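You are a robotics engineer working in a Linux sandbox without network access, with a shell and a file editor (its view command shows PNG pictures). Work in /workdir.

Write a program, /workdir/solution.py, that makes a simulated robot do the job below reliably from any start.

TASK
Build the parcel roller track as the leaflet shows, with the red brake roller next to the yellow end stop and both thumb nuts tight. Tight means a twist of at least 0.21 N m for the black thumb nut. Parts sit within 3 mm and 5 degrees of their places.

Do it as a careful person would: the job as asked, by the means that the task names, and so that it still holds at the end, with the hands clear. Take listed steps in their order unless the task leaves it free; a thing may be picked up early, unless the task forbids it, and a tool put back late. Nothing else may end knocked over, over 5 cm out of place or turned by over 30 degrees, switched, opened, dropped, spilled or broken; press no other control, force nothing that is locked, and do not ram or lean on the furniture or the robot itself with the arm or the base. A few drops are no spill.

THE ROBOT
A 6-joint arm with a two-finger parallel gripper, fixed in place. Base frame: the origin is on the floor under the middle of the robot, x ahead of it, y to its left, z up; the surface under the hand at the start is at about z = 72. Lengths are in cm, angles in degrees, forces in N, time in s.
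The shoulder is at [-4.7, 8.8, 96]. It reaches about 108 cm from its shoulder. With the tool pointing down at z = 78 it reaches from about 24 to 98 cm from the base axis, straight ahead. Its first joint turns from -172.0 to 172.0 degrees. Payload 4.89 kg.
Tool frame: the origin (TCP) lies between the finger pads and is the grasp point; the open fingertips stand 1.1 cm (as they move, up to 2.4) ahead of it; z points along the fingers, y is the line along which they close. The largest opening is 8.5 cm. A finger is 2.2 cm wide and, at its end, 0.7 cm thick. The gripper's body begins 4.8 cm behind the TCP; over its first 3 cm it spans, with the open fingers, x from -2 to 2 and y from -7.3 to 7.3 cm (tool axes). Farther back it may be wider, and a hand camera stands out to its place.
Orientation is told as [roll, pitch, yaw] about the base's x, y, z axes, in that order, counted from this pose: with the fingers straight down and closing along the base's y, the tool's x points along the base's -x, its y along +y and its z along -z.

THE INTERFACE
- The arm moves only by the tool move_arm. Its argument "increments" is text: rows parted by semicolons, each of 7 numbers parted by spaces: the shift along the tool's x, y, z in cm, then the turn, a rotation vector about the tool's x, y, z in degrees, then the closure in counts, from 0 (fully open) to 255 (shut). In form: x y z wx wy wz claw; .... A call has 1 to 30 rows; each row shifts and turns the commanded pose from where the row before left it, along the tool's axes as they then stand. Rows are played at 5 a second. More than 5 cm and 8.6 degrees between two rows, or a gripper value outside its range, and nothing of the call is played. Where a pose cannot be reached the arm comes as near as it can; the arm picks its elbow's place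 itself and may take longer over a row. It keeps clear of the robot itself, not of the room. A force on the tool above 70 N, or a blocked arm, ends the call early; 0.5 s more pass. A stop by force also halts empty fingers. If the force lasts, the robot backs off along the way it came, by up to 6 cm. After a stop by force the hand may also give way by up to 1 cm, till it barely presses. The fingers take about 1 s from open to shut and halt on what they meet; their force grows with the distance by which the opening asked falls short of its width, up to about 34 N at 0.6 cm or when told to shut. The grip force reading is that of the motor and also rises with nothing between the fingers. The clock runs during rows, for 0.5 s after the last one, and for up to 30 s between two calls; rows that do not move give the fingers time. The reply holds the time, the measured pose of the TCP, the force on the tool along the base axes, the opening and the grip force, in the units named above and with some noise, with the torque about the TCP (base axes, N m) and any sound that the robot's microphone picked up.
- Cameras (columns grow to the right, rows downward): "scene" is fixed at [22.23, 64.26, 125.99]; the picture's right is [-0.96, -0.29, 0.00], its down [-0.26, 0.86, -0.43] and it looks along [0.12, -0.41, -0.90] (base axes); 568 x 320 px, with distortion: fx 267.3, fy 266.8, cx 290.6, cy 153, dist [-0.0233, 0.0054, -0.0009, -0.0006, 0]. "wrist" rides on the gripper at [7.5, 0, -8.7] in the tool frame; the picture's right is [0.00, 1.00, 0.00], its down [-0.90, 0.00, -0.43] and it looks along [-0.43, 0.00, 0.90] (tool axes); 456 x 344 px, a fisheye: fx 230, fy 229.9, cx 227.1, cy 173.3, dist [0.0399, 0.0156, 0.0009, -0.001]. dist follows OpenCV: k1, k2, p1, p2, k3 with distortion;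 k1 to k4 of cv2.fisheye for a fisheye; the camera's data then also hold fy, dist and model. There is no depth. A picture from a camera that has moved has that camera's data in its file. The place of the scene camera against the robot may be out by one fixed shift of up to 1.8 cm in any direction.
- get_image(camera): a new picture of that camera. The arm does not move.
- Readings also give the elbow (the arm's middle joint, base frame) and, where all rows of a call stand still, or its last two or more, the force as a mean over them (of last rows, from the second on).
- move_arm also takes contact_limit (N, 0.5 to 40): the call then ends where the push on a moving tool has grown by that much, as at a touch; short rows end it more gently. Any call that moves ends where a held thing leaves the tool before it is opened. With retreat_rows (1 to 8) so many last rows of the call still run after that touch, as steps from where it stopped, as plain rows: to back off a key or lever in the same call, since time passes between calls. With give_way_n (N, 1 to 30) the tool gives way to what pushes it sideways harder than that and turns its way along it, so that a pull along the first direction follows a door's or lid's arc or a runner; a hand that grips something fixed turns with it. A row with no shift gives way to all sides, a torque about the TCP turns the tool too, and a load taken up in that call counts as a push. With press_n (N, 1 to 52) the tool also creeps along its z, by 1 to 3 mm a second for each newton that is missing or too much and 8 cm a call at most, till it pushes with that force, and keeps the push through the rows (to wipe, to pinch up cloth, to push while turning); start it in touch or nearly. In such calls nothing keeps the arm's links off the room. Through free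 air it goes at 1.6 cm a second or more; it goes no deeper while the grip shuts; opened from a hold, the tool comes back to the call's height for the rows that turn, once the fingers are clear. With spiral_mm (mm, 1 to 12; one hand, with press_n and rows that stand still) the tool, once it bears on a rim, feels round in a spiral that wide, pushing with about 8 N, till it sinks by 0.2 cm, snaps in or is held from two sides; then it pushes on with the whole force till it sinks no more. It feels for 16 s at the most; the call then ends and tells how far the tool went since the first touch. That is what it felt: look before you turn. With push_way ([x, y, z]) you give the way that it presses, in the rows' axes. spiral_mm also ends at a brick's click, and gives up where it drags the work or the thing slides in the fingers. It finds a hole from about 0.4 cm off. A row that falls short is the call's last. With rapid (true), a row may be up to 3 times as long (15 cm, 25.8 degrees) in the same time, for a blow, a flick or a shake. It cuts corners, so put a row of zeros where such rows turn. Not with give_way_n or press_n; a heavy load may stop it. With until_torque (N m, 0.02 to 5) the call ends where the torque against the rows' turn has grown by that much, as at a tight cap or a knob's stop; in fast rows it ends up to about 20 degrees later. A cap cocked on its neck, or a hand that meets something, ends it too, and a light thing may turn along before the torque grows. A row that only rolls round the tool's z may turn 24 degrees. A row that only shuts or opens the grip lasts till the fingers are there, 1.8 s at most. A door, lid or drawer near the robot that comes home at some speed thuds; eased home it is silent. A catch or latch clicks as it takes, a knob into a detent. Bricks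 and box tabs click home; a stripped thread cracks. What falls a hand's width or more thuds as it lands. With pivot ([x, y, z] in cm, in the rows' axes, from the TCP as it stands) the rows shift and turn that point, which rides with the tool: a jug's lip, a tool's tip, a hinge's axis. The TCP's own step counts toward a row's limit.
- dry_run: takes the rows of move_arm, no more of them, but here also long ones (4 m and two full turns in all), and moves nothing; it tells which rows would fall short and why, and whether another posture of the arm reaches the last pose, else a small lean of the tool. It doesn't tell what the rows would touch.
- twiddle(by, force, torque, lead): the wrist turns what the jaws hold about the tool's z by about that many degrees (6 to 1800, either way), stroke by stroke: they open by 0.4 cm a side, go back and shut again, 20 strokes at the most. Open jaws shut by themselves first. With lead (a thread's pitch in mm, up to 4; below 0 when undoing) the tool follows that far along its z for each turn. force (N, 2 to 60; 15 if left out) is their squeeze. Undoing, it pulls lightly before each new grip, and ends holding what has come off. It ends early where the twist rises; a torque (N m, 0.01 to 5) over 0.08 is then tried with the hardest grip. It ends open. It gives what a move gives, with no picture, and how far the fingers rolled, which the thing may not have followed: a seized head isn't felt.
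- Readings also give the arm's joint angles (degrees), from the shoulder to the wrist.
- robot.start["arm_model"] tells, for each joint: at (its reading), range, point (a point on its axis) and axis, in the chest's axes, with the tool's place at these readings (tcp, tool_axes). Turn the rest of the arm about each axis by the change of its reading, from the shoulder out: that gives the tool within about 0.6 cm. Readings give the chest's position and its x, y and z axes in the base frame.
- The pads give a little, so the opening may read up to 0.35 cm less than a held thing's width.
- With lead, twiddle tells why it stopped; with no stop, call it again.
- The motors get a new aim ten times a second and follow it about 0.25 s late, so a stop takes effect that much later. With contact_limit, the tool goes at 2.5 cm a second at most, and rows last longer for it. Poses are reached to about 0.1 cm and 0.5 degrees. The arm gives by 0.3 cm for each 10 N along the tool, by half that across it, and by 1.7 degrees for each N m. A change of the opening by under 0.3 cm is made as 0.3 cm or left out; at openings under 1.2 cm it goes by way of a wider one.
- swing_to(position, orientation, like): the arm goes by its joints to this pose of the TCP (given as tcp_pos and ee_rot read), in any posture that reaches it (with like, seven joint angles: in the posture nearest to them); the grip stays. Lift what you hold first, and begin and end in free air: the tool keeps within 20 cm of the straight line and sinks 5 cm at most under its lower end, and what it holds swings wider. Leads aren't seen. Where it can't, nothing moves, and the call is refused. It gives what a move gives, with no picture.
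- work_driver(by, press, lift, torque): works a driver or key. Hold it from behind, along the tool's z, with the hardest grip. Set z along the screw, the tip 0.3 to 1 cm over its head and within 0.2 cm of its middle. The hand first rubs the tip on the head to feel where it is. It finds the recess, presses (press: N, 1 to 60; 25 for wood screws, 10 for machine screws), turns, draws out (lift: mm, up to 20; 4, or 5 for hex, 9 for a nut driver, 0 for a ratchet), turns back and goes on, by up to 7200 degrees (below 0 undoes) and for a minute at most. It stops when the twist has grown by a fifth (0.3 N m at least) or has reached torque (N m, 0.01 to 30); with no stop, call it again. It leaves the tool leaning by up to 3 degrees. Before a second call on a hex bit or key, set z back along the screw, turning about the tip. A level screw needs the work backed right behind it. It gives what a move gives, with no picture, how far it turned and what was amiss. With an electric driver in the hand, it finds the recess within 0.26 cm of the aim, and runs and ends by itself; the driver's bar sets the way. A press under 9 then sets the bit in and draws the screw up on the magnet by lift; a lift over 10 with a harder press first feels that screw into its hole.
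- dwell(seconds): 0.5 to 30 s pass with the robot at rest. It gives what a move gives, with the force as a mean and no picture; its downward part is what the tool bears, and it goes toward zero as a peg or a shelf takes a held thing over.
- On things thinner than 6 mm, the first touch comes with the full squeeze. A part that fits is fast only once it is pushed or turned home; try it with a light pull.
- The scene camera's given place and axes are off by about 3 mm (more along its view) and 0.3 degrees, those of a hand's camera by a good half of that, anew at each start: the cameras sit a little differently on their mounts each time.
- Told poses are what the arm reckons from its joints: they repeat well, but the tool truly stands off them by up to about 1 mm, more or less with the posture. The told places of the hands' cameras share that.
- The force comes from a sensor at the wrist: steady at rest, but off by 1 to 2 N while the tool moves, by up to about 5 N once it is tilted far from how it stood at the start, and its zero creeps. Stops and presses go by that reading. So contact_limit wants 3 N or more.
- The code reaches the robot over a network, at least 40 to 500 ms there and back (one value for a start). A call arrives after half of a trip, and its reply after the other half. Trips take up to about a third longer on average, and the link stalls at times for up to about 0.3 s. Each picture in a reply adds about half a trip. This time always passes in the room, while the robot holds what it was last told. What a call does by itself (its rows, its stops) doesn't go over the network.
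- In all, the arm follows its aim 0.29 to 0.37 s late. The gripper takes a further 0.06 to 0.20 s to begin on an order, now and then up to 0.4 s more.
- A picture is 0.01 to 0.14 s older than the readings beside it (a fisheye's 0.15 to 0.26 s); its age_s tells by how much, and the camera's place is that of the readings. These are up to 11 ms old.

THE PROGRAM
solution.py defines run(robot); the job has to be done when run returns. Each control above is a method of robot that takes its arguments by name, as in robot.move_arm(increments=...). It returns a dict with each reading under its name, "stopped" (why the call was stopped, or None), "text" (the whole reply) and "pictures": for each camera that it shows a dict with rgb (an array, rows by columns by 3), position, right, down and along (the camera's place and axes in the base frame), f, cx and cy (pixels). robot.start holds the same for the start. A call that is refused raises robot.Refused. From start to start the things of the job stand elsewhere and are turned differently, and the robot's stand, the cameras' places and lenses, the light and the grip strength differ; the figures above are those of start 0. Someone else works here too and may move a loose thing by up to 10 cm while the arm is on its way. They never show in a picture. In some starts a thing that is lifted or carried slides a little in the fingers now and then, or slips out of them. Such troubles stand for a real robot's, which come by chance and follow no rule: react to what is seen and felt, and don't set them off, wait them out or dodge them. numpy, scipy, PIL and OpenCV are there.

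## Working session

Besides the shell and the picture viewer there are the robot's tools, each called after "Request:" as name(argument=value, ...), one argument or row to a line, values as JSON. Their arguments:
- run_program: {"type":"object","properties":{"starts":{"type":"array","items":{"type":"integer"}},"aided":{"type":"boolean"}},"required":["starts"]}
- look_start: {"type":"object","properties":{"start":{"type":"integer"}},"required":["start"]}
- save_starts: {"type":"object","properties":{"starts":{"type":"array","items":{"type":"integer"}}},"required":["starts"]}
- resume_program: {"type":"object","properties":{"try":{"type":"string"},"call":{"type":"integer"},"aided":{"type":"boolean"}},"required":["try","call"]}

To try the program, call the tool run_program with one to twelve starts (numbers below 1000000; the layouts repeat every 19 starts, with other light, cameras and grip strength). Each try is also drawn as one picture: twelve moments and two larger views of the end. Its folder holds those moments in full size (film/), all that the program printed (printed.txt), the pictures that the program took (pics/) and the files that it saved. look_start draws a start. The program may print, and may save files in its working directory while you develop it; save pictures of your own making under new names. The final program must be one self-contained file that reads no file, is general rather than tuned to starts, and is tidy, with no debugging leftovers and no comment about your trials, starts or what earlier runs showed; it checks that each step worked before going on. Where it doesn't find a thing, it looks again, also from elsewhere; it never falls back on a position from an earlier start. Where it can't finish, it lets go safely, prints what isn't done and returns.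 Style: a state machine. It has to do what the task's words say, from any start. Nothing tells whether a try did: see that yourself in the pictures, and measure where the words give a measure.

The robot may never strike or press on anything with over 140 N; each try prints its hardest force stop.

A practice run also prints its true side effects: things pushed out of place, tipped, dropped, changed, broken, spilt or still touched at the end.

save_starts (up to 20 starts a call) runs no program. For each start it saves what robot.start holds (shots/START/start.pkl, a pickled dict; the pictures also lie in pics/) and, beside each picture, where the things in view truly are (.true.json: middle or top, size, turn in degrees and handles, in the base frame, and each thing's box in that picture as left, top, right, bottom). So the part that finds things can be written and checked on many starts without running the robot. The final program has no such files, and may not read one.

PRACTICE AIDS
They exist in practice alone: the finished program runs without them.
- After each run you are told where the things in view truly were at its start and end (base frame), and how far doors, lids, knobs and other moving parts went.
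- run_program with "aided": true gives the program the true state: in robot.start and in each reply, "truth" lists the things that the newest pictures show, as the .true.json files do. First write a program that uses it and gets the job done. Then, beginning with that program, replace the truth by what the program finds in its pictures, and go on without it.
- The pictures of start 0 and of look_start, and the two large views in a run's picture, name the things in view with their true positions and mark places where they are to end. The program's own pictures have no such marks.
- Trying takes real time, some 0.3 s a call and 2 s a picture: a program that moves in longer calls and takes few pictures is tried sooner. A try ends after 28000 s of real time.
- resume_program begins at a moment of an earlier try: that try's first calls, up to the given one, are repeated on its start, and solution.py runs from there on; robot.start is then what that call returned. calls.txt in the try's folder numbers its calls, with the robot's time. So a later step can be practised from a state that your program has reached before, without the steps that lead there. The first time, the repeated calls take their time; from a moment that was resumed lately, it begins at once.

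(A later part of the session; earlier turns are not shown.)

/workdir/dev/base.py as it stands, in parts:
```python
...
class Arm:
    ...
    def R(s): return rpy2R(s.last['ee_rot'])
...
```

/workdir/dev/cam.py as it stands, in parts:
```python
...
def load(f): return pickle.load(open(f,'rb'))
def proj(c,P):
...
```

View /workdir/tmp/m.png

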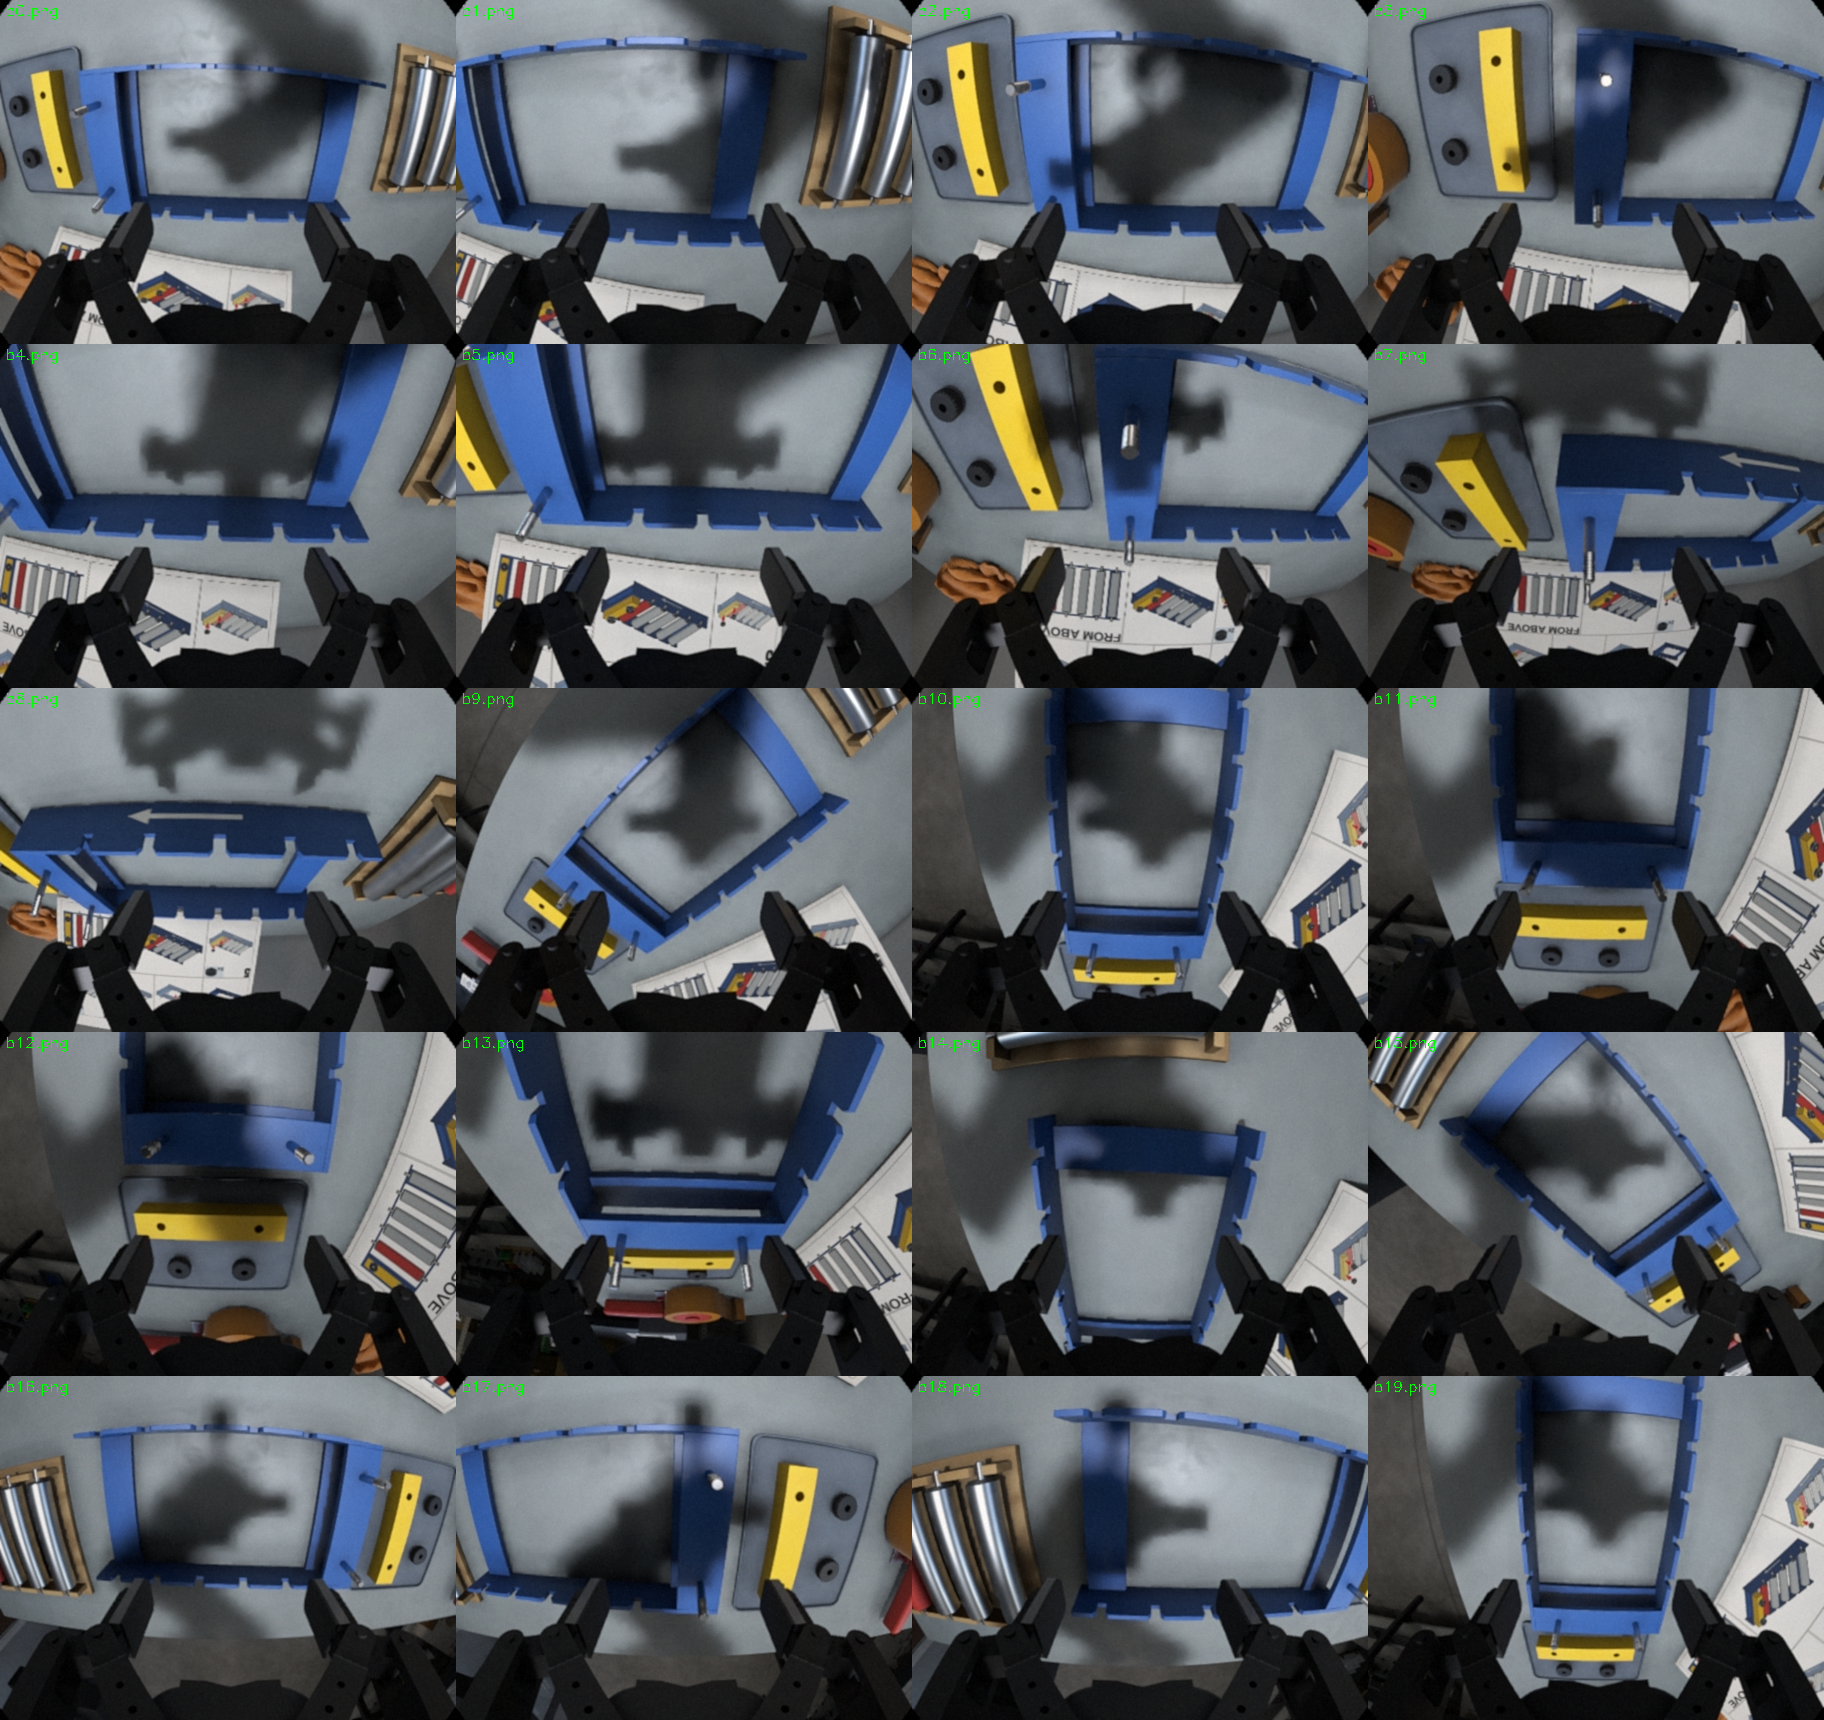

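View /workdir/tmp/m1.png

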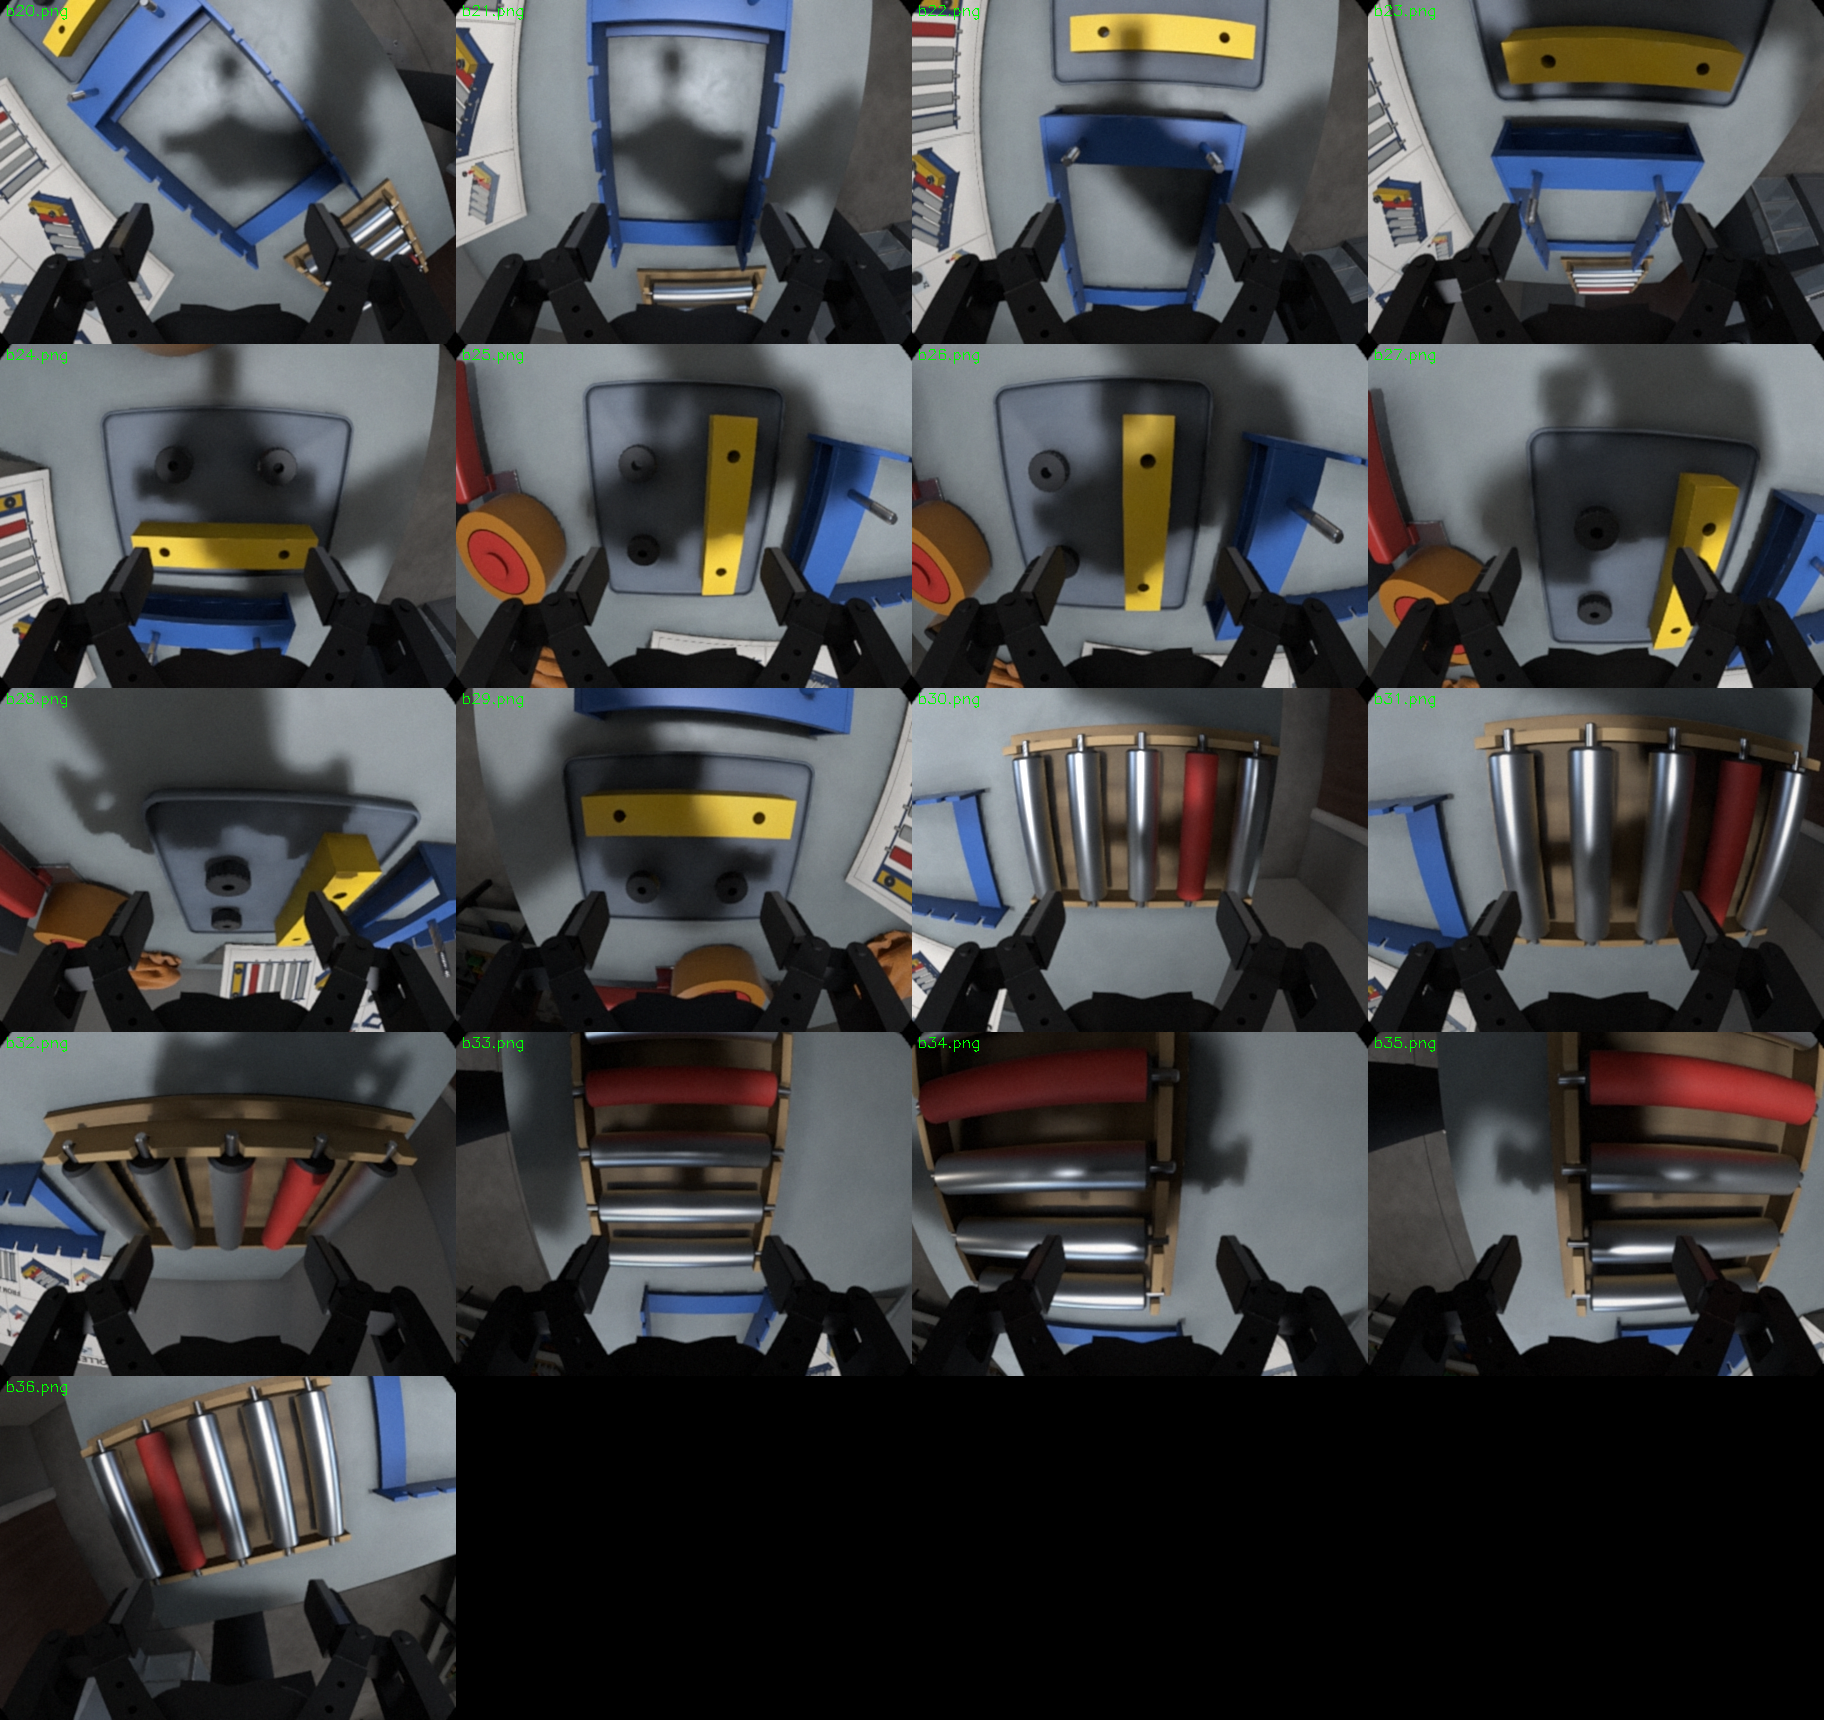

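```bash
cd /workdir; cat > dev/meas.py <<'EOF'
import sys; sys.path.insert(0,'dev')
from cam import *
from scipy.spatial.transform import Rotation as Rot
from scipy.optimize import least_squares
def cam_adj(c,m):
    c=dict(c); A=np.array([c['right'],c['down'],c['along']])
    c['position']=c['position']+m[:3]@A
    A2=Rot.from_rotvec(m[3:6],degrees=True).as_matrix().T@A
    c['right'],c['down'],c['along']=A2
    if len(m)>6:
        c['f']=c['f']*(1+m[6]/100); c['fy']=c['fy']*(1+m[6]/100); c['cx']=c['cx']+m[7]; c['cy']=c['cy']+m[8]
        c['dist']=c['dist']+np.array([m[9]/100,0,0,0])
    return c
def seg(a,b,n):
    a=np.array(a,float);b=np.array(b,float); t=(np.arange(n)+.5)/n
    d=b-a
    return np.hstack([a+t[:,None]*d,np.tile(d/np.linalg.norm(d),(n,1))])
def hidden(P,eye,boxes,eps=0.04):
    d=eye-P; d=np.where(abs(d)<1e-9,1e-9,d)
    lo=(boxes[None,:,0]+eps-P[:,None])/d[:,None]; hi=(boxes[None,:,1]-eps-P[:,None])/d[:,None]
    t0=np.minimum(lo,hi).max(-1); t1=np.maximum(lo,hi).min(-1)
    return ((t0<t1)&(t1>0)&(t0<1)).any(1)
def find_edges(c,W,T,reach,thr=4):
    p=proj(c,W); t=proj(c,W+0.01*T)-p; L=np.linalg.norm(t,axis=1); t/=L[:,None]+1e-12
    n=np.stack([-t[:,1],t[:,0]],1)
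    s=np.arange(-reach-1,reach+1.01,0.5)
    img=c['rgb'].astype(np.float32)
    prof=0
    for o in (-1,0,1):
        q=(p[:,None]+s[None,:,None]*n[:,None]+o*t[:,None]).astype(np.float32)
        prof=prof+cv2.remap(img,q[...,0],q[...,1],cv2.INTER_CUBIC)/3
    g=np.linalg.norm(prof[:,2:]-prof[:,:-2],axis=2); ss=s[1:-1]
    pk=(g[:,1:-1]>g[:,:-2])&(g[:,1:-1]>=g[:,2:])
    sc=np.where(pk,g[:,1:-1]*np.exp(-0.5*(ss[1:-1]/(0.7*reach))**2),0)
    i=sc.argmax(1)+1; r=np.arange(len(p))
    a,b,d=g[r,i-1],g[r,i],g[r,i+1]
    off=ss[i]+0.5*0.5*(a-d)/(a-2*b+d-1e-9)
    ok=(sc.max(1)>0)&(b>thr)&(p[:,0]>8)&(p[:,0]<448)&(p[:,1]>5)&(p[:,1]<335)
    return p+off[:,None]*n,n,ok,b
def pose(x): return Rot.from_euler('z',x[3],degrees=True).as_matrix(),np.array(x[:3])
def gmask(cs):
    m=np.max([c['rgb'].max(2) for c in cs],0)<110
    m=cv2.morphologyEx(m.astype(np.uint8),cv2.MORPH_CLOSE,np.ones((15,15),np.uint8))
    return cv2.dilate(m,np.ones((11,11),np.uint8))>0
def bundle(cs,model,names,g0,x0,m0,free_m,mask,reaches=(4,3,2,1.5,1.5,1.5),perview=False,thr=6):
    g=np.array(g0,float);x=np.array(x0,float);m=np.array(m0,float)
    for reach in reaches:
        E,B=model(dict(zip(names,g))); R,o=pose(x); obs=[]
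        for c in cs:
            ca=cam_adj(c,m); eye=(ca['position']-o)@R
            if callable(E): Ec,vis=E(eye)
            else: Ec=E; vis=~hidden(E[:,:3],eye,B)
            q,n,ok,b=find_edges(ca,Ec[:,:3]@R.T+o,Ec[:,3:]@R.T,reach,thr)
            qi=np.clip(q.round().astype(int),0,[455,343]); ok&=vis&~mask[qi[:,1],qi[:,0]]
            obs.append((np.where(ok)[0],q[ok],n[ok]))
        def res(v,split=False):
            gg=v[:len(g)];xx=v[len(g):len(g)+4];mm=m.copy(); mm[free_m]=v[len(g)+4:]
            E,_=model(dict(zip(names,gg))); R,o=pose(xx); out=[]
            for c,(i,q,n) in zip(cs,obs):
                ca=cam_adj(c,mm)
                Ec=E((ca['position']-o)@R)[0] if callable(E) else E
                out.append(((proj(ca,Ec[i,:3]@R.T+o)-q)*n).sum(1))
            if split: return out
            return np.concatenate(out+[(gg-g0)*1.0])
        r=least_squares(res,np.r_[g,x,m[free_m]],loss='cauchy',f_scale=0.4,max_nfev=12)
        v=r.x; g=v[:len(g)];x=v[len(g):len(g)+4];m[free_m]=v[len(g)+4:]
    rr=res(v,True)
    print(dict(zip(names,g.round(3).tolist()))); print('pose',x.round(3),'mount',m.round(3)); print('mad',[float(np.median(abs(a)).round(2)) if len(a) else None for a in rr])
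    return g,x,m,obs
def draw(c,m,x,model,names,g,sc=3):
    E,B=model(dict(zip(names,g))); R,o=pose(x); ca=cam_adj(c,m); eye=(ca['position']-o)@R
    if callable(E): E,vis=E(eye)
    else: vis=~hidden(E[:,:3],eye,B)
    im=cv2.resize(c['rgb'][...,::-1],None,fx=sc,fy=sc,interpolation=cv2.INTER_CUBIC)
    for p in proj(ca,E[vis,:3]@R.T+o): cv2.circle(im,tuple(int(round(a)) for a in (p+.5)*sc-.5),1,(0,0,255),-1)
    return im
def frame_model(g):
    E=[];B=[]
    xs=g['s0']+g['pitch']*np.arange(5); H=g['H']
    for s in (-1,1):
        for y in (g['yi'],g['yo']):
            y=y*s
            E.append(seg([-16,y,0],[16,y,0],40) if abs(y)>8.4 else seg([-10.5,y,0],[10.5,y,0],30))
            ends=[g['x0']]+[v for x in xs for v in (x-g['wt'],x+g['wt'])]+[g['x1'] if abs(y)>8.4 else g['sh0']]
            for a,b in zip(ends[::2],ends[1::2]): E.append(seg([a+.2,y,H],[b-.2,y,H],6))
            E.append(seg([g['x0'],y,.2],[g['x0'],y,H-.2],6)); E.append(seg([g['x1'],y,.2],[g['x1'],y,H-.2],6))
            for x in xs:
                E.append(seg([x-.2,y,g['zb']],[x+.2,y,g['zb']],2))
                for d in (-1,1):
                    E.append(seg([x+d*g['w1'],y,3.5],[x+d*g['w1'],y,3.9],1))
                    E.append(seg([x+d*g['w2'],y,4.0],[x+d*g['w2'],y,4.4],1))
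                    E.append(seg([x+d*g['w3'],y,4.6],[x+d*(g['w3']+.1),y,4.9],1))
        for x in xs:
            for d in (-1,1): E.append(seg([x+d*g['wt'],s*8.2,H],[x+d*g['wt'],s*8.6,H],1))
        ylo,yhi=sorted([s*g['yi'],s*g['yo']])
        ends=[g['x0']]+[v for x in xs for v in (x-g['w1']-.03,x+g['w1']+.03)]+[g['x1']]
        B.append([[g['x0'],ylo,-1],[g['x1'],yhi,g['zb']]])
        for a,b in zip(ends[::2],ends[1::2]): B.append([[a,ylo,0],[b,yhi,H]])
    for x in ('p0','p1','q0','q1'):
        E.append(seg([g[x],-7.8,g['pz']],[g[x],7.8,g['pz']],20))
    for x in ('sh0','sh1'):
        E.append(seg([g[x],-7.8,g['shz']],[g[x],7.8,g['shz']],20))
    B+=[[[g['p0'],-8.4,-1],[g['p1'],8.4,g['pz']]],[[g['q0'],-8.4,-1],[g['q1'],8.4,g['pz']]],[[g['sh0'],-8.4,4.3],[g['sh1'],8.4,g['shz']]]]
    return np.vstack(E),np.array(B)
if __name__=='__main__':
    cs=[load(f'runs/004_start0/b{i}.pkl') for i in range(37)]
    mask=gmask(cs); cv2.imwrite('tmp/mask.png',mask*255)
    G=dict(s0=-13,pitch=5.2,H=5,yi=8.1,yo=8.7,x0=-16,x1=16,wt=.7,zb=3.4,w1=.47,w2=.5,w3=.6,p0=-15,p1=-11,q0=11,q1=15,pz=.7,sh0=11.8,sh1=16,shz=5)
    names=list(G)
    g,x,m,obs=bundle(cs[:24],frame_model,names,np.array(list(G.values()),float),[43.8,52.8,72,-2],np.zeros(10),list(range(6)),mask)
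    g,x,m2,obs=bundle(cs[:24],frame_model,names,g,x,m,list(range(10)),mask,reaches=(1.5,1.5))
    pickle.dump((g,x,m,m2,mask),open('tmp/fit0.pk','wb'))
    cv2.imwrite('tmp/m.png',np.vstack([np.hstack([draw(cs[i],m2,x,frame_model,names,g,2) for i in r]) for r in ((2,8),(13,22))]))
EOF
time python3 dev/meas.py
```

```text
{'s0': -13.192, 'pitch': 5.203, 'H': 4.701, 'yi': 8.199, 'yo': 8.691, 'x0': -15.929, 'x1': 15.965, 'wt': 0.736, 'zb': 3.091, 'w1': 0.47, 'w2': 0.485, 'w3': 0.734, 'p0': -14.98, 'p1': -10.994, 'q0': 11.056, 'q1': 15.026, 'pz': 0.74, 'sh0': 11.81, 'sh1': 16.003, 'shz': 4.701}
pose [43.778 52.809 72.212 -2.306] mount [-0.044  0.139 -0.156 -0.215  0.074 -0.132  0.     0.     0.     0.   ]
mad [0.23, 0.2, 0.18, 0.24, 0.19, 0.16, 0.21, 0.22, 0.26, 0.16, 0.23, 0.19, 0.28, 0.17, 0.19, 0.18, 0.17, 0.25, 0.17, 0.17, 0.2, 0.17, 0.18, 0.24]
{'s0': -13.189, 'pitch': 5.202, 'H': 4.696, 'yi': 8.195, 'yo': 8.689, 'x0': -15.924, 'x1': 15.96, 'wt': 0.737, 'zb': 3.088, 'w1': 0.471, 'w2': 0.486, 'w3': 0.737, 'p0': -14.975, 'p1': -10.989, 'q0': 11.049, 'q1': 15.026, 'pz': 0.744, 'sh0': 11.808, 'sh1': 16.002, 'shz': 4.697}
pose [43.779 52.809 72.213 -2.31 ] mount [-0.055  0.126 -0.146 -0.197 -0.08  -0.134  0.081 -0.717 -0.192 -0.212]
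mad [0.23, 0.19, 0.18, 0.23, 0.19, 0.15, 0.19, 0.22, 0.25, 0.14, 0.22, 0.2, 0.27, 0.16, 0.18, 0.17, 0.16, 0.22, 0.17, 0.16, 0.19, 0.16, 0.18, 0.23][ WARN:0@0.538] global loadsave.cpp:1063 imwrite_ Unsupported depth image for selected encoder is fallbacked to CV_8U.

real	0m8.611s
user	0m13.517s
sys	0m0.136s
```

View /workdir/tmp/m.png

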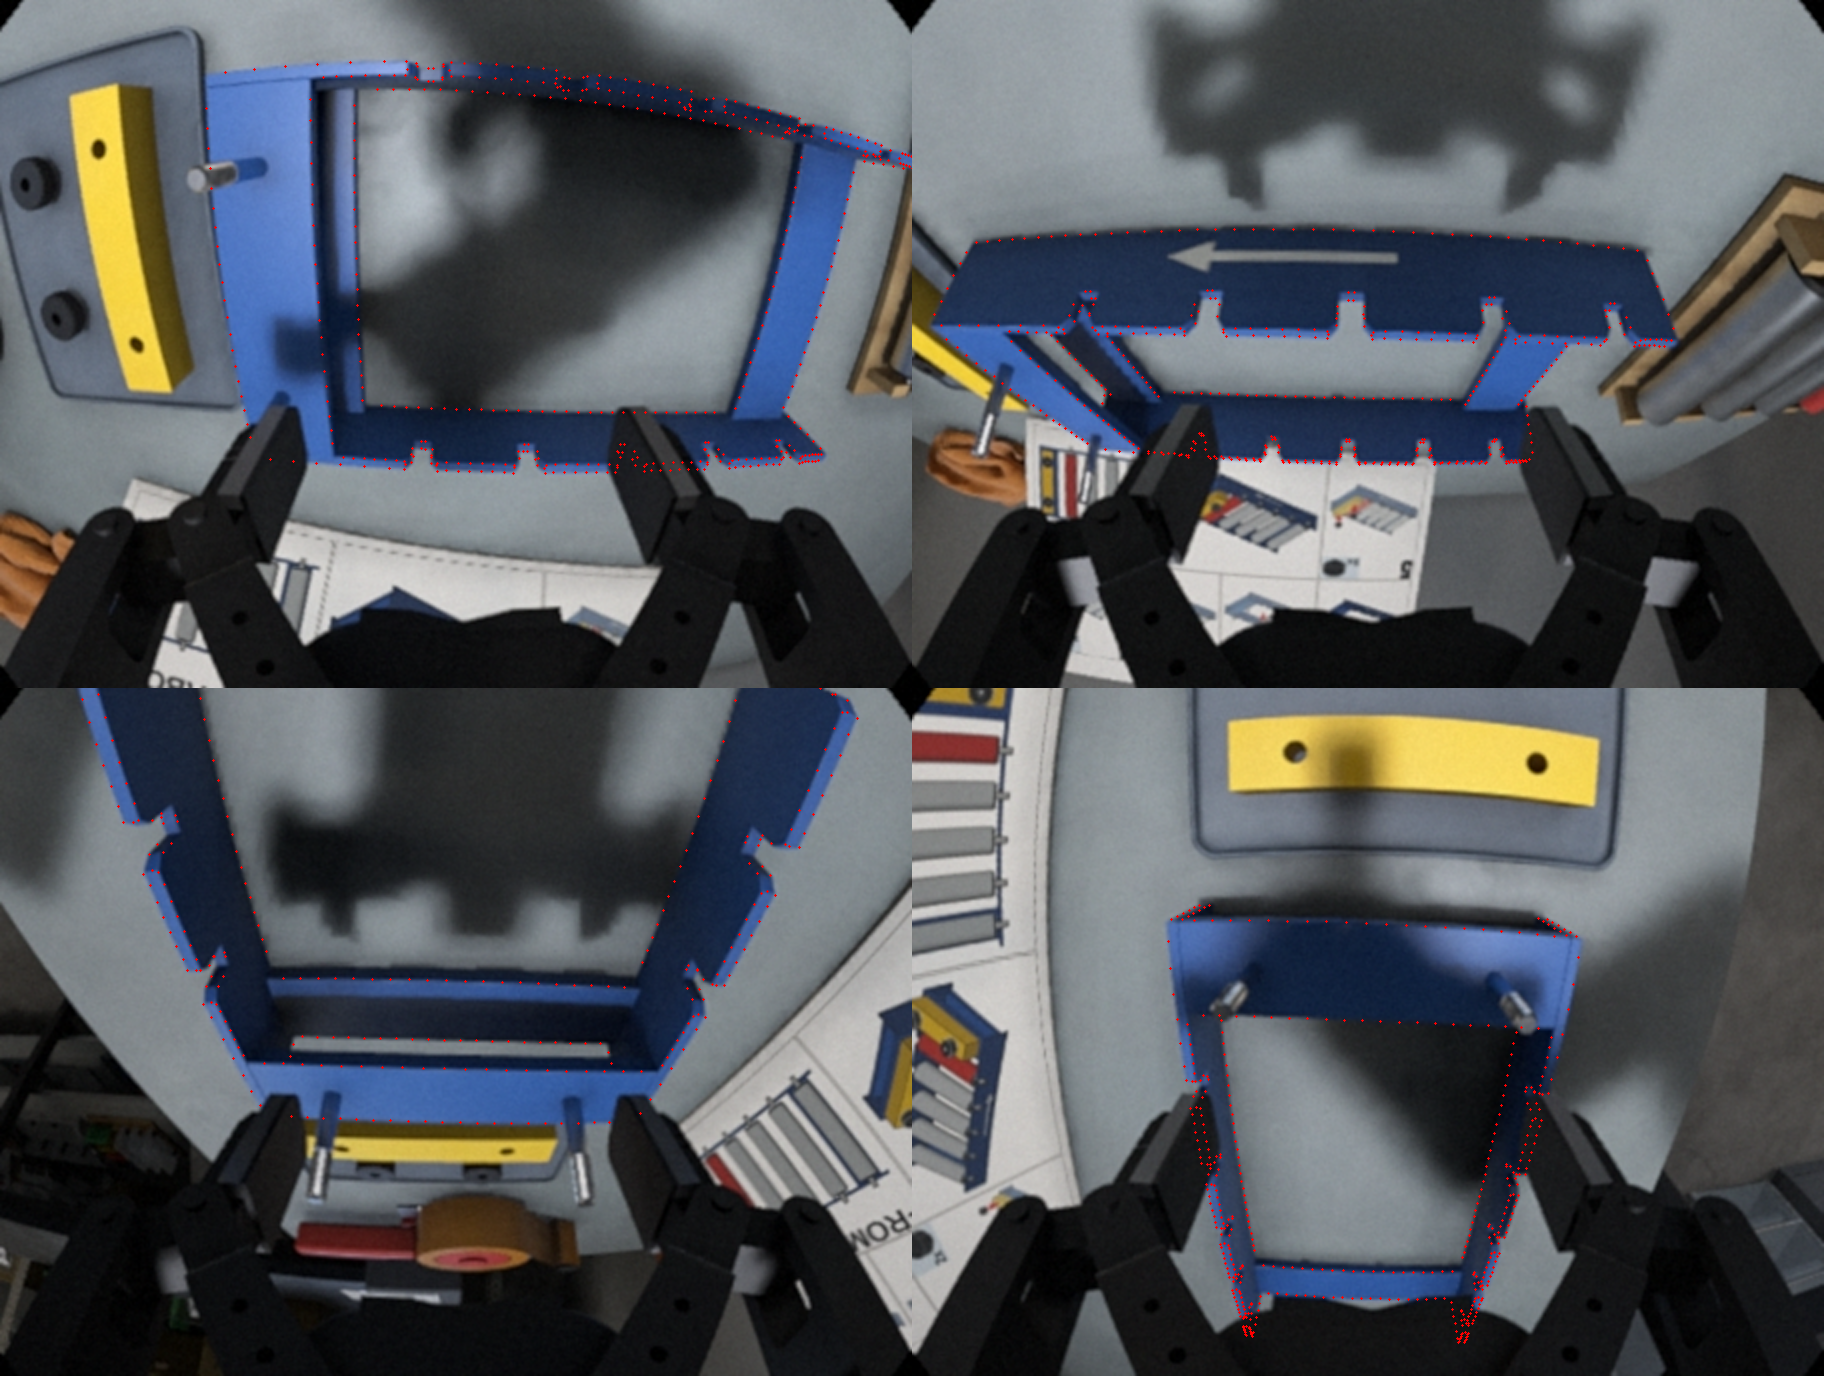

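```bash
cd /workdir; cat > dev/meas2.py <<'EOF'
from meas import *
cs=[load(f'runs/004_start0/b{i}.pkl') for i in range(37)]
g,xf,m,m2,mask=pickle.load(open('tmp/fit0.pk','rb'))
def circ(c,r,ax,n=16):
    ax=np.array(ax,float); u=np.cross(ax,[1,0,0]); u/=np.linalg.norm(u); v=np.cross(ax,u)
    a=np.arange(n)*2*np.pi/n; N=np.cos(a)[:,None]*u+np.sin(a)[:,None]*v
    return np.hstack([np.array(c)+r*N,np.cross(ax,N)]),N
def sil(a,b,r,eye,n):
    a=np.array(a,float);b=np.array(b,float); ax=(b-a)/np.linalg.norm(b-a); e=eye-a; e-=ax*(e@ax); D=np.linalg.norm(e); e/=D; w=np.cross(ax,e)
    k=min(r/D,.99); out=[]
    for s in (-1,1):
        o=r*(k*e+s*np.sqrt(1-k*k)*w); out.append(seg(a+o,b+o,n))
    return np.vstack(out)
def studs(g):
    def E(eye):
        out=[];vis=[]
        for s in (-1,1):
            c=np.array([g['x'],g['yc']+s*g['y'],0])
            out.append(sil(c+[0,0,7.2],c+[0,0,9.0],g['r'],eye,6)); vis.append(np.ones(12,bool))
            e,N=circ(c+[0,0,g['top']],g['rt'],[0,0,1],10); out.append(e); vis.append(np.ones(10,bool))
        return np.vstack(out),np.concatenate(vis)
    return E,None
def run(model,G,x,views,reaches=(3,2,1.5,1.5),fixed=True,thr=6):
    names=list(G); print(model.__name__)
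    g,x,_,obs=bundle([cs[i] for i in views],model,names,np.array(list(G.values()),float),x,m,[],mask,reaches=reaches,thr=thr)
    return lambda i,sc=2: draw(cs[i],m,x,model,names,g,sc)
d1=run(studs,dict(x=13.9,y=5.5,yc=0,r=.4,top=9.4,rt=.35),xf,[0,2,3,5,6,7,10,11,12,13,16,17,22,23,25,26])
def stop(g):
    def E(eye):
        a,b=g['a'],g['b']
        out=[seg([s*a,-b,0],[s*a,b,0],30) for s in(-1,1)]+[seg([-a,s*b,0],[a,s*b,0],8) for s in (-1,1)]
        out+=[circ([0,s*g['y'],0],g['r'],[0,0,1],12)[0] for s in (-1,1)]
        out=np.vstack(out); return out,np.ones(len(out),bool)
    return E,None
d2=run(stop,dict(a=1.5,b=7.8,y=5.5,r=.47),[66.7,50.4,75.3,-1.3],[2,3,6,7,12,17,22,23,24,25,26,28,29])
def nuts(g):
    def E(eye):
        out=[];vis=[]
        for s in (-1,1):
            c=np.array([0,s*g['y'],0])
            out+=[circ(c,g['r'],[0,0,1],24)[0],circ(c,g['h'],[0,0,1],10)[0]]; vis.append(np.ones(34,bool))
            e,N=circ(c-[0,0,g['H']],g['r2'],[0,0,1],24); out.append(e); vis.append(((eye-e[:,:3])*N).sum(1)>1)
        return np.vstack(out),np.concatenate(vis)
    return E,None
d3=run(nuts,dict(y=4,r=1.42,h=.37,H=1.6,r2=1.42),[73.7,50.3,74.1,-1.3],[2,3,6,7,11,12,17,24,25,26,27,28,29],thr=3)
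def rollers(g):
    def E(eye):
        out=[];vis=[]
        for k in range(-2,3):
            c=np.array([k*g['p'],0,0]); Y=np.array([0,1.,0])
            e=sil(c-Y*7.3,c+Y*7.3,g['r'],eye,16); out.append(e); vis.append(np.full(32,abs(eye[0]-c[0])<12))
            for s in (-1,1):
                e,N=circ(c+s*Y*g['L'],g['r2'],Y,20); out.append(e); vis.append(((eye-e[:,:3])*N).sum(1)>1)
                e=sil(c+s*Y*8,c+s*Y*9.3,g['ra'],eye,3); out.append(e); vis.append(np.ones(6,bool))
                e,N=circ(c+s*Y*g['La'],g['ra'],Y,8); out.append(e); vis.append(((eye-e[:,:3])*N).sum(1)>1)
        return np.vstack(out),np.concatenate(vis)
    return E,None
d4=run(rollers,dict(p=5.6,r=1.6,r2=1.6,L=7.5,ra=.4,La=9.5),[8.7,49.8,74.9,.3],[30,31,33,34,35,36],reaches=(4,3,2,2,1.5))
cv2.imwrite('tmp/m.png',np.vstack([np.hstack([d1(26,3)[200:800,768:],d1(6,3)[:600,400:1000],d3(28,3)[300:900,400:1000]]),np.hstack([d4(34,3)[:700,500:1100],d4(31,3)[:700,200:1400]])]))
EOF
sed -i 's/return np.concatenate(out+\[(gg-g0)\*1.0\])/return np.concatenate(out+[(gg-g0)*1.0])/' dev/meas.py; time python3 dev/meas2.py
```

```text
studs
{'x': 13.9, 'y': 5.503, 'yc': -0.0, 'r': 0.364, 'top': 9.41, 'rt': 0.194}
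pose [43.772 52.835 72.084 -2.497] mount [-0.044  0.139 -0.156 -0.215  0.074 -0.132  0.     0.     0.     0.   ]
mad [0.75, 0.97, 0.49, 0.85, 0.25, 0.32, 0.39, 0.43, 0.54, 0.15, 0.67, 0.63, 0.67, 0.69, 0.89, 1.43]
stop
{'a': 1.511, 'b': 7.794, 'y': 4.997, 'r': 0.444}
pose [66.664 50.445 75.138 -0.903] mount [-0.044  0.139 -0.156 -0.215  0.074 -0.132  0.     0.     0.     0.   ]
mad [0.12, 0.38, 0.17, 0.11, 0.12, 0.1, 0.09, 0.22, 0.15, 0.12, 0.2, 0.26, 0.14]
nuts
{'y': 3.994, 'r': 1.409, 'h': 0.38, 'H': 1.619, 'r2': 1.318}
pose [73.677 50.35  73.924 -0.911] mount [-0.044  0.139 -0.156 -0.215  0.074 -0.132  0.     0.     0.     0.   ]
mad [0.26, 0.29, 0.36, 0.28, 0.25, 0.25, 0.16, 0.49, 0.46, 0.39, 0.38, 0.44, 0.34]
rollers
{'p': 5.593, 'r': 1.602, 'r2': 1.587, 'L': 7.615, 'ra': 0.342, 'La': 9.421}
pose [ 8.702 49.748 74.745  0.114] mount [-0.044  0.139 -0.156 -0.215  0.074 -0.132  0.     0.     0.     0.   ]
mad [0.25, 0.27, 0.28, 0.25, 0.28, 0.29]Traceback (most recent call last):
  File "/workdir/dev/meas2.py", line 59, in <module>
    cv2.imwrite('tmp/m.png',np.vstack([np.hstack([d1(26,3)[200:800,768:],d1(6,3)[:600,400:1000],d3(28,3)[300:900,400:1000]]),np.hstack([d4(34,3)[:700,500:1100],d4(31,3)[:700,200:1400]])]))
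                            ~~~~~~~~~^^^^^^^^^^^^^^^^^^^^^^^^^^^^^^^^^^^^^^^^^^^^^^^^^^^^^^^^^^^^^^^^^^^^^^^^^^^^^^^^^^^^^^^^^^^^^^^^^^^^^^^^^^^^^^^^^^^^^^^^^^^^^^^^^^^^^^^^^^^^^^^^^^^^^^
    return _nx.concatenate(arrs, 0, dtype=dtype, casting=casting)
           ~~~~~~~~~~~~~~~^^^^^^^^^^^^^^^^^^^^^^^^^^^^^^^^^^^^^^^
ValueError: all the input array dimensions except for the concatenation axis must match exactly, but along dimension 1, the array at index 0 has size 1800 and the array at index 1 has size 1768

real	0m12.534s
user	0m18.202s
sys	0m0.076s
```

View /workdir/tmp/m.png

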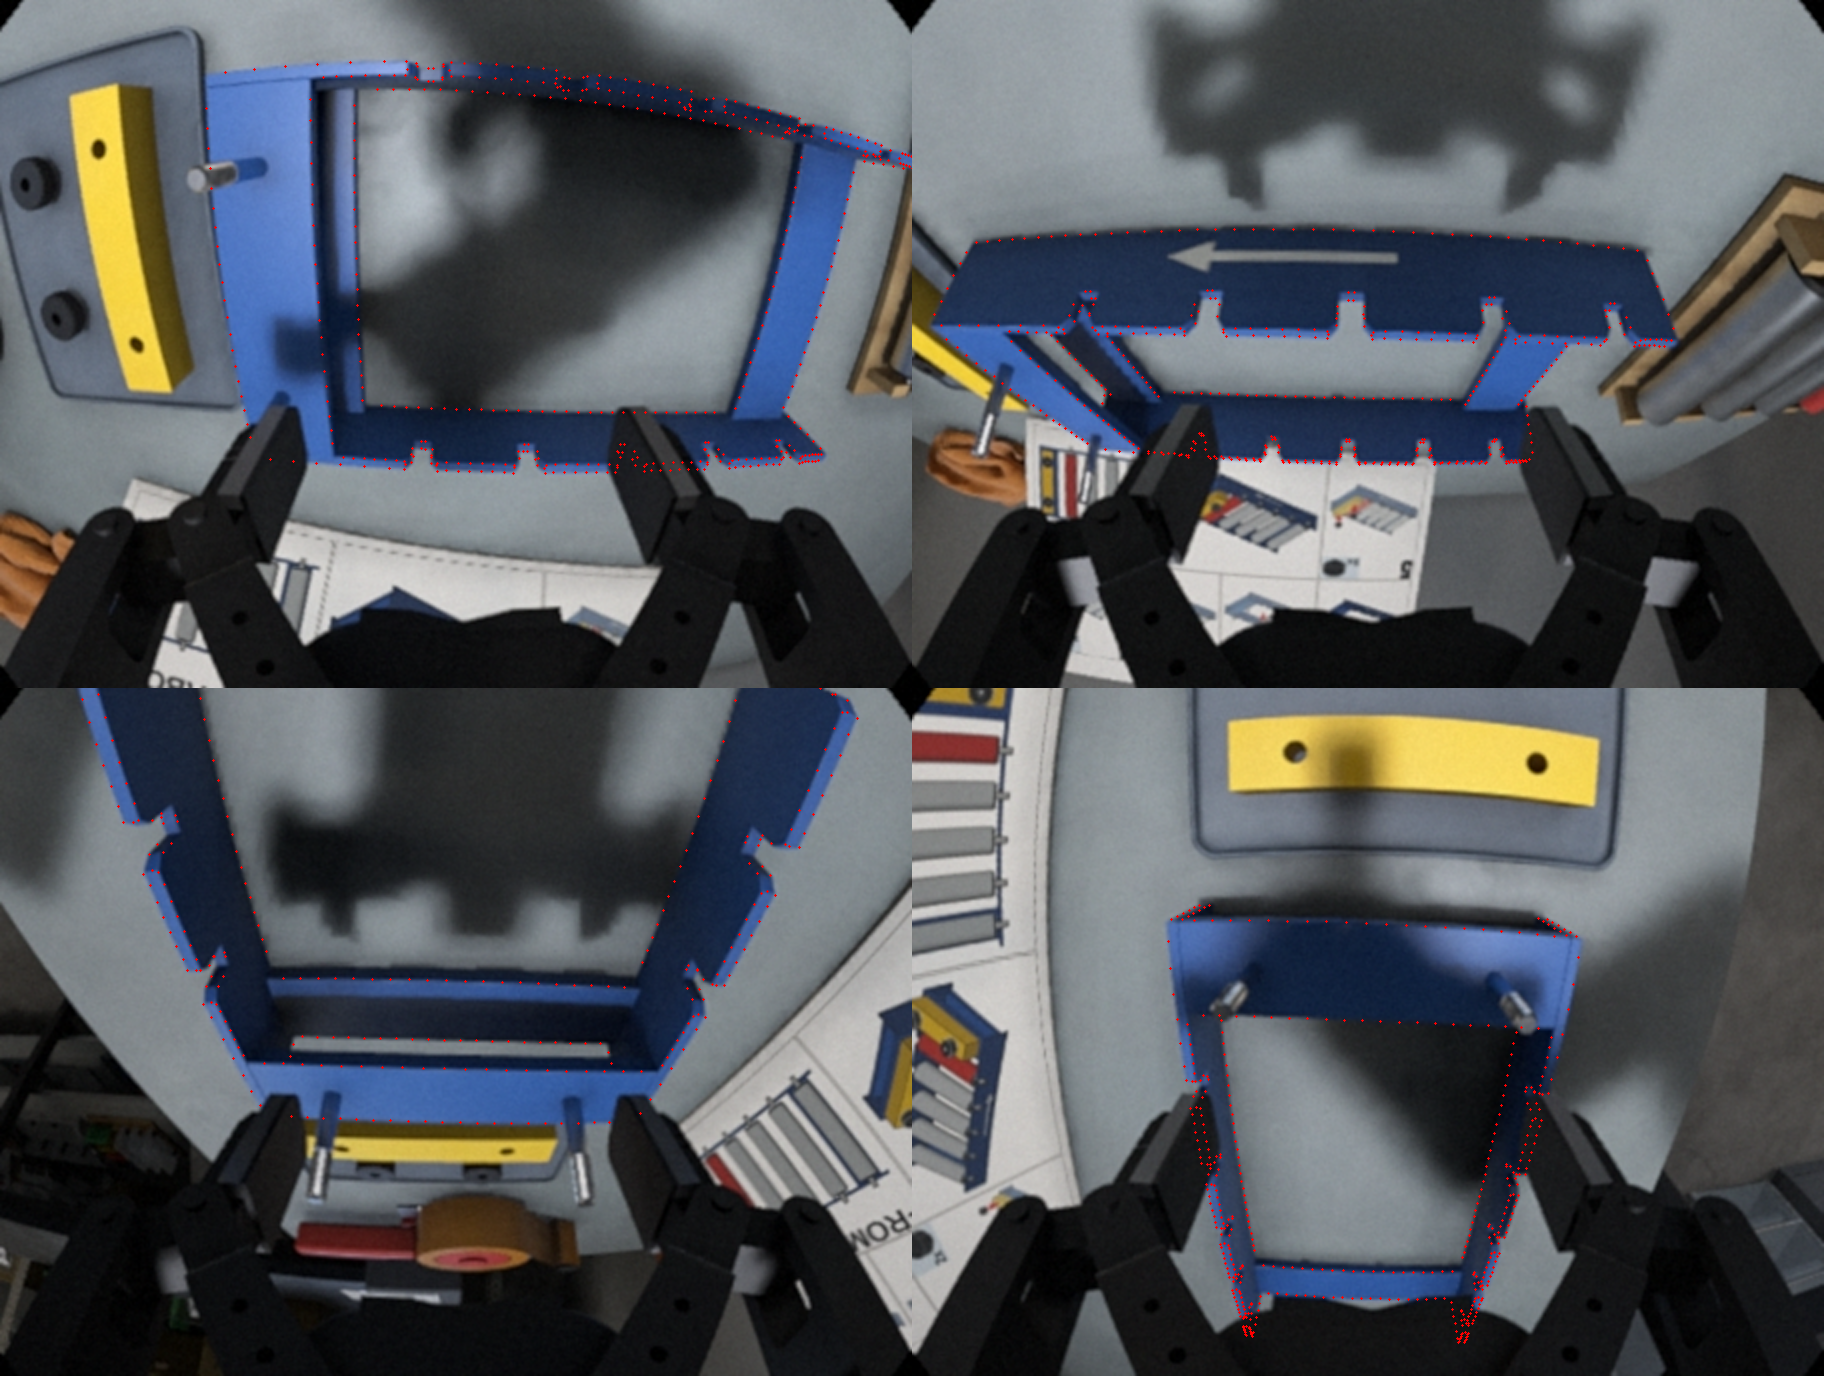

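```bash
cd /workdir; sed -i 's/dict(x=13.9,y=5.5,yc=0,r=.4,top=9.4,rt=.35)/dict(x=13.9,y=5.0,yc=0,r=.4,top=9.35,rt=.33)/; s/d4(31,3)\[:700,200:1400\]/d4(31,3)[:700,100:1300]/' dev/meas2.py
cat >> dev/meas2.py <<'EOF'
EOF
python3 - <<'EOF'
s=open('/workdir/dev/meas.py').read()
s=s.replace("return np.concatenate(out+[(gg-g0)*1.0])","return np.concatenate(out+[(gg-g0)*1.0])")
s=s.replace("def bundle(cs,model,names,g0,x0,m0,free_m,mask,reaches=(4,3,2,1.5,1.5,1.5),perview=False,thr=6):","def bundle(cs,model,names,g0,x0,m0,free_m,mask,reaches=(4,3,2,1.5,1.5,1.5),perview=False,thr=6):\n    fixx='yc' in names")
s=s.replace("gg=v[:len(g)];xx=v[len(g):len(g)+4];","gg=v[:len(g)];xx=np.array(x0) if fixx else v[len(g):len(g)+4];")
open('/workdir/dev/meas.py','w').write(s)
EOF
python3 dev/meas2.py | head -4
```

```text
studs
{'x': 13.909, 'y': 4.999, 'yc': -0.025, 'r': 0.378, 'top': 9.342, 'rt': 0.294}
pose [43.779 52.809 72.213 -2.31 ] mount [-0.044  0.139 -0.156 -0.215  0.074 -0.132  0.     0.     0.     0.   ]
mad [0.65, 0.38, 0.37, 0.1, 0.19, 0.46, 0.37, 0.41, 0.37, 0.31, 0.26, 0.43, 0.42, 0.49, 0.4, 0.46]/workdir/dev/meas2.py:12: RuntimeWarning: invalid value encountered in sqrt
  o=r*(k*e+s*np.sqrt(1-k*k)*w); out.append(seg(a+o,b+o,n))
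```

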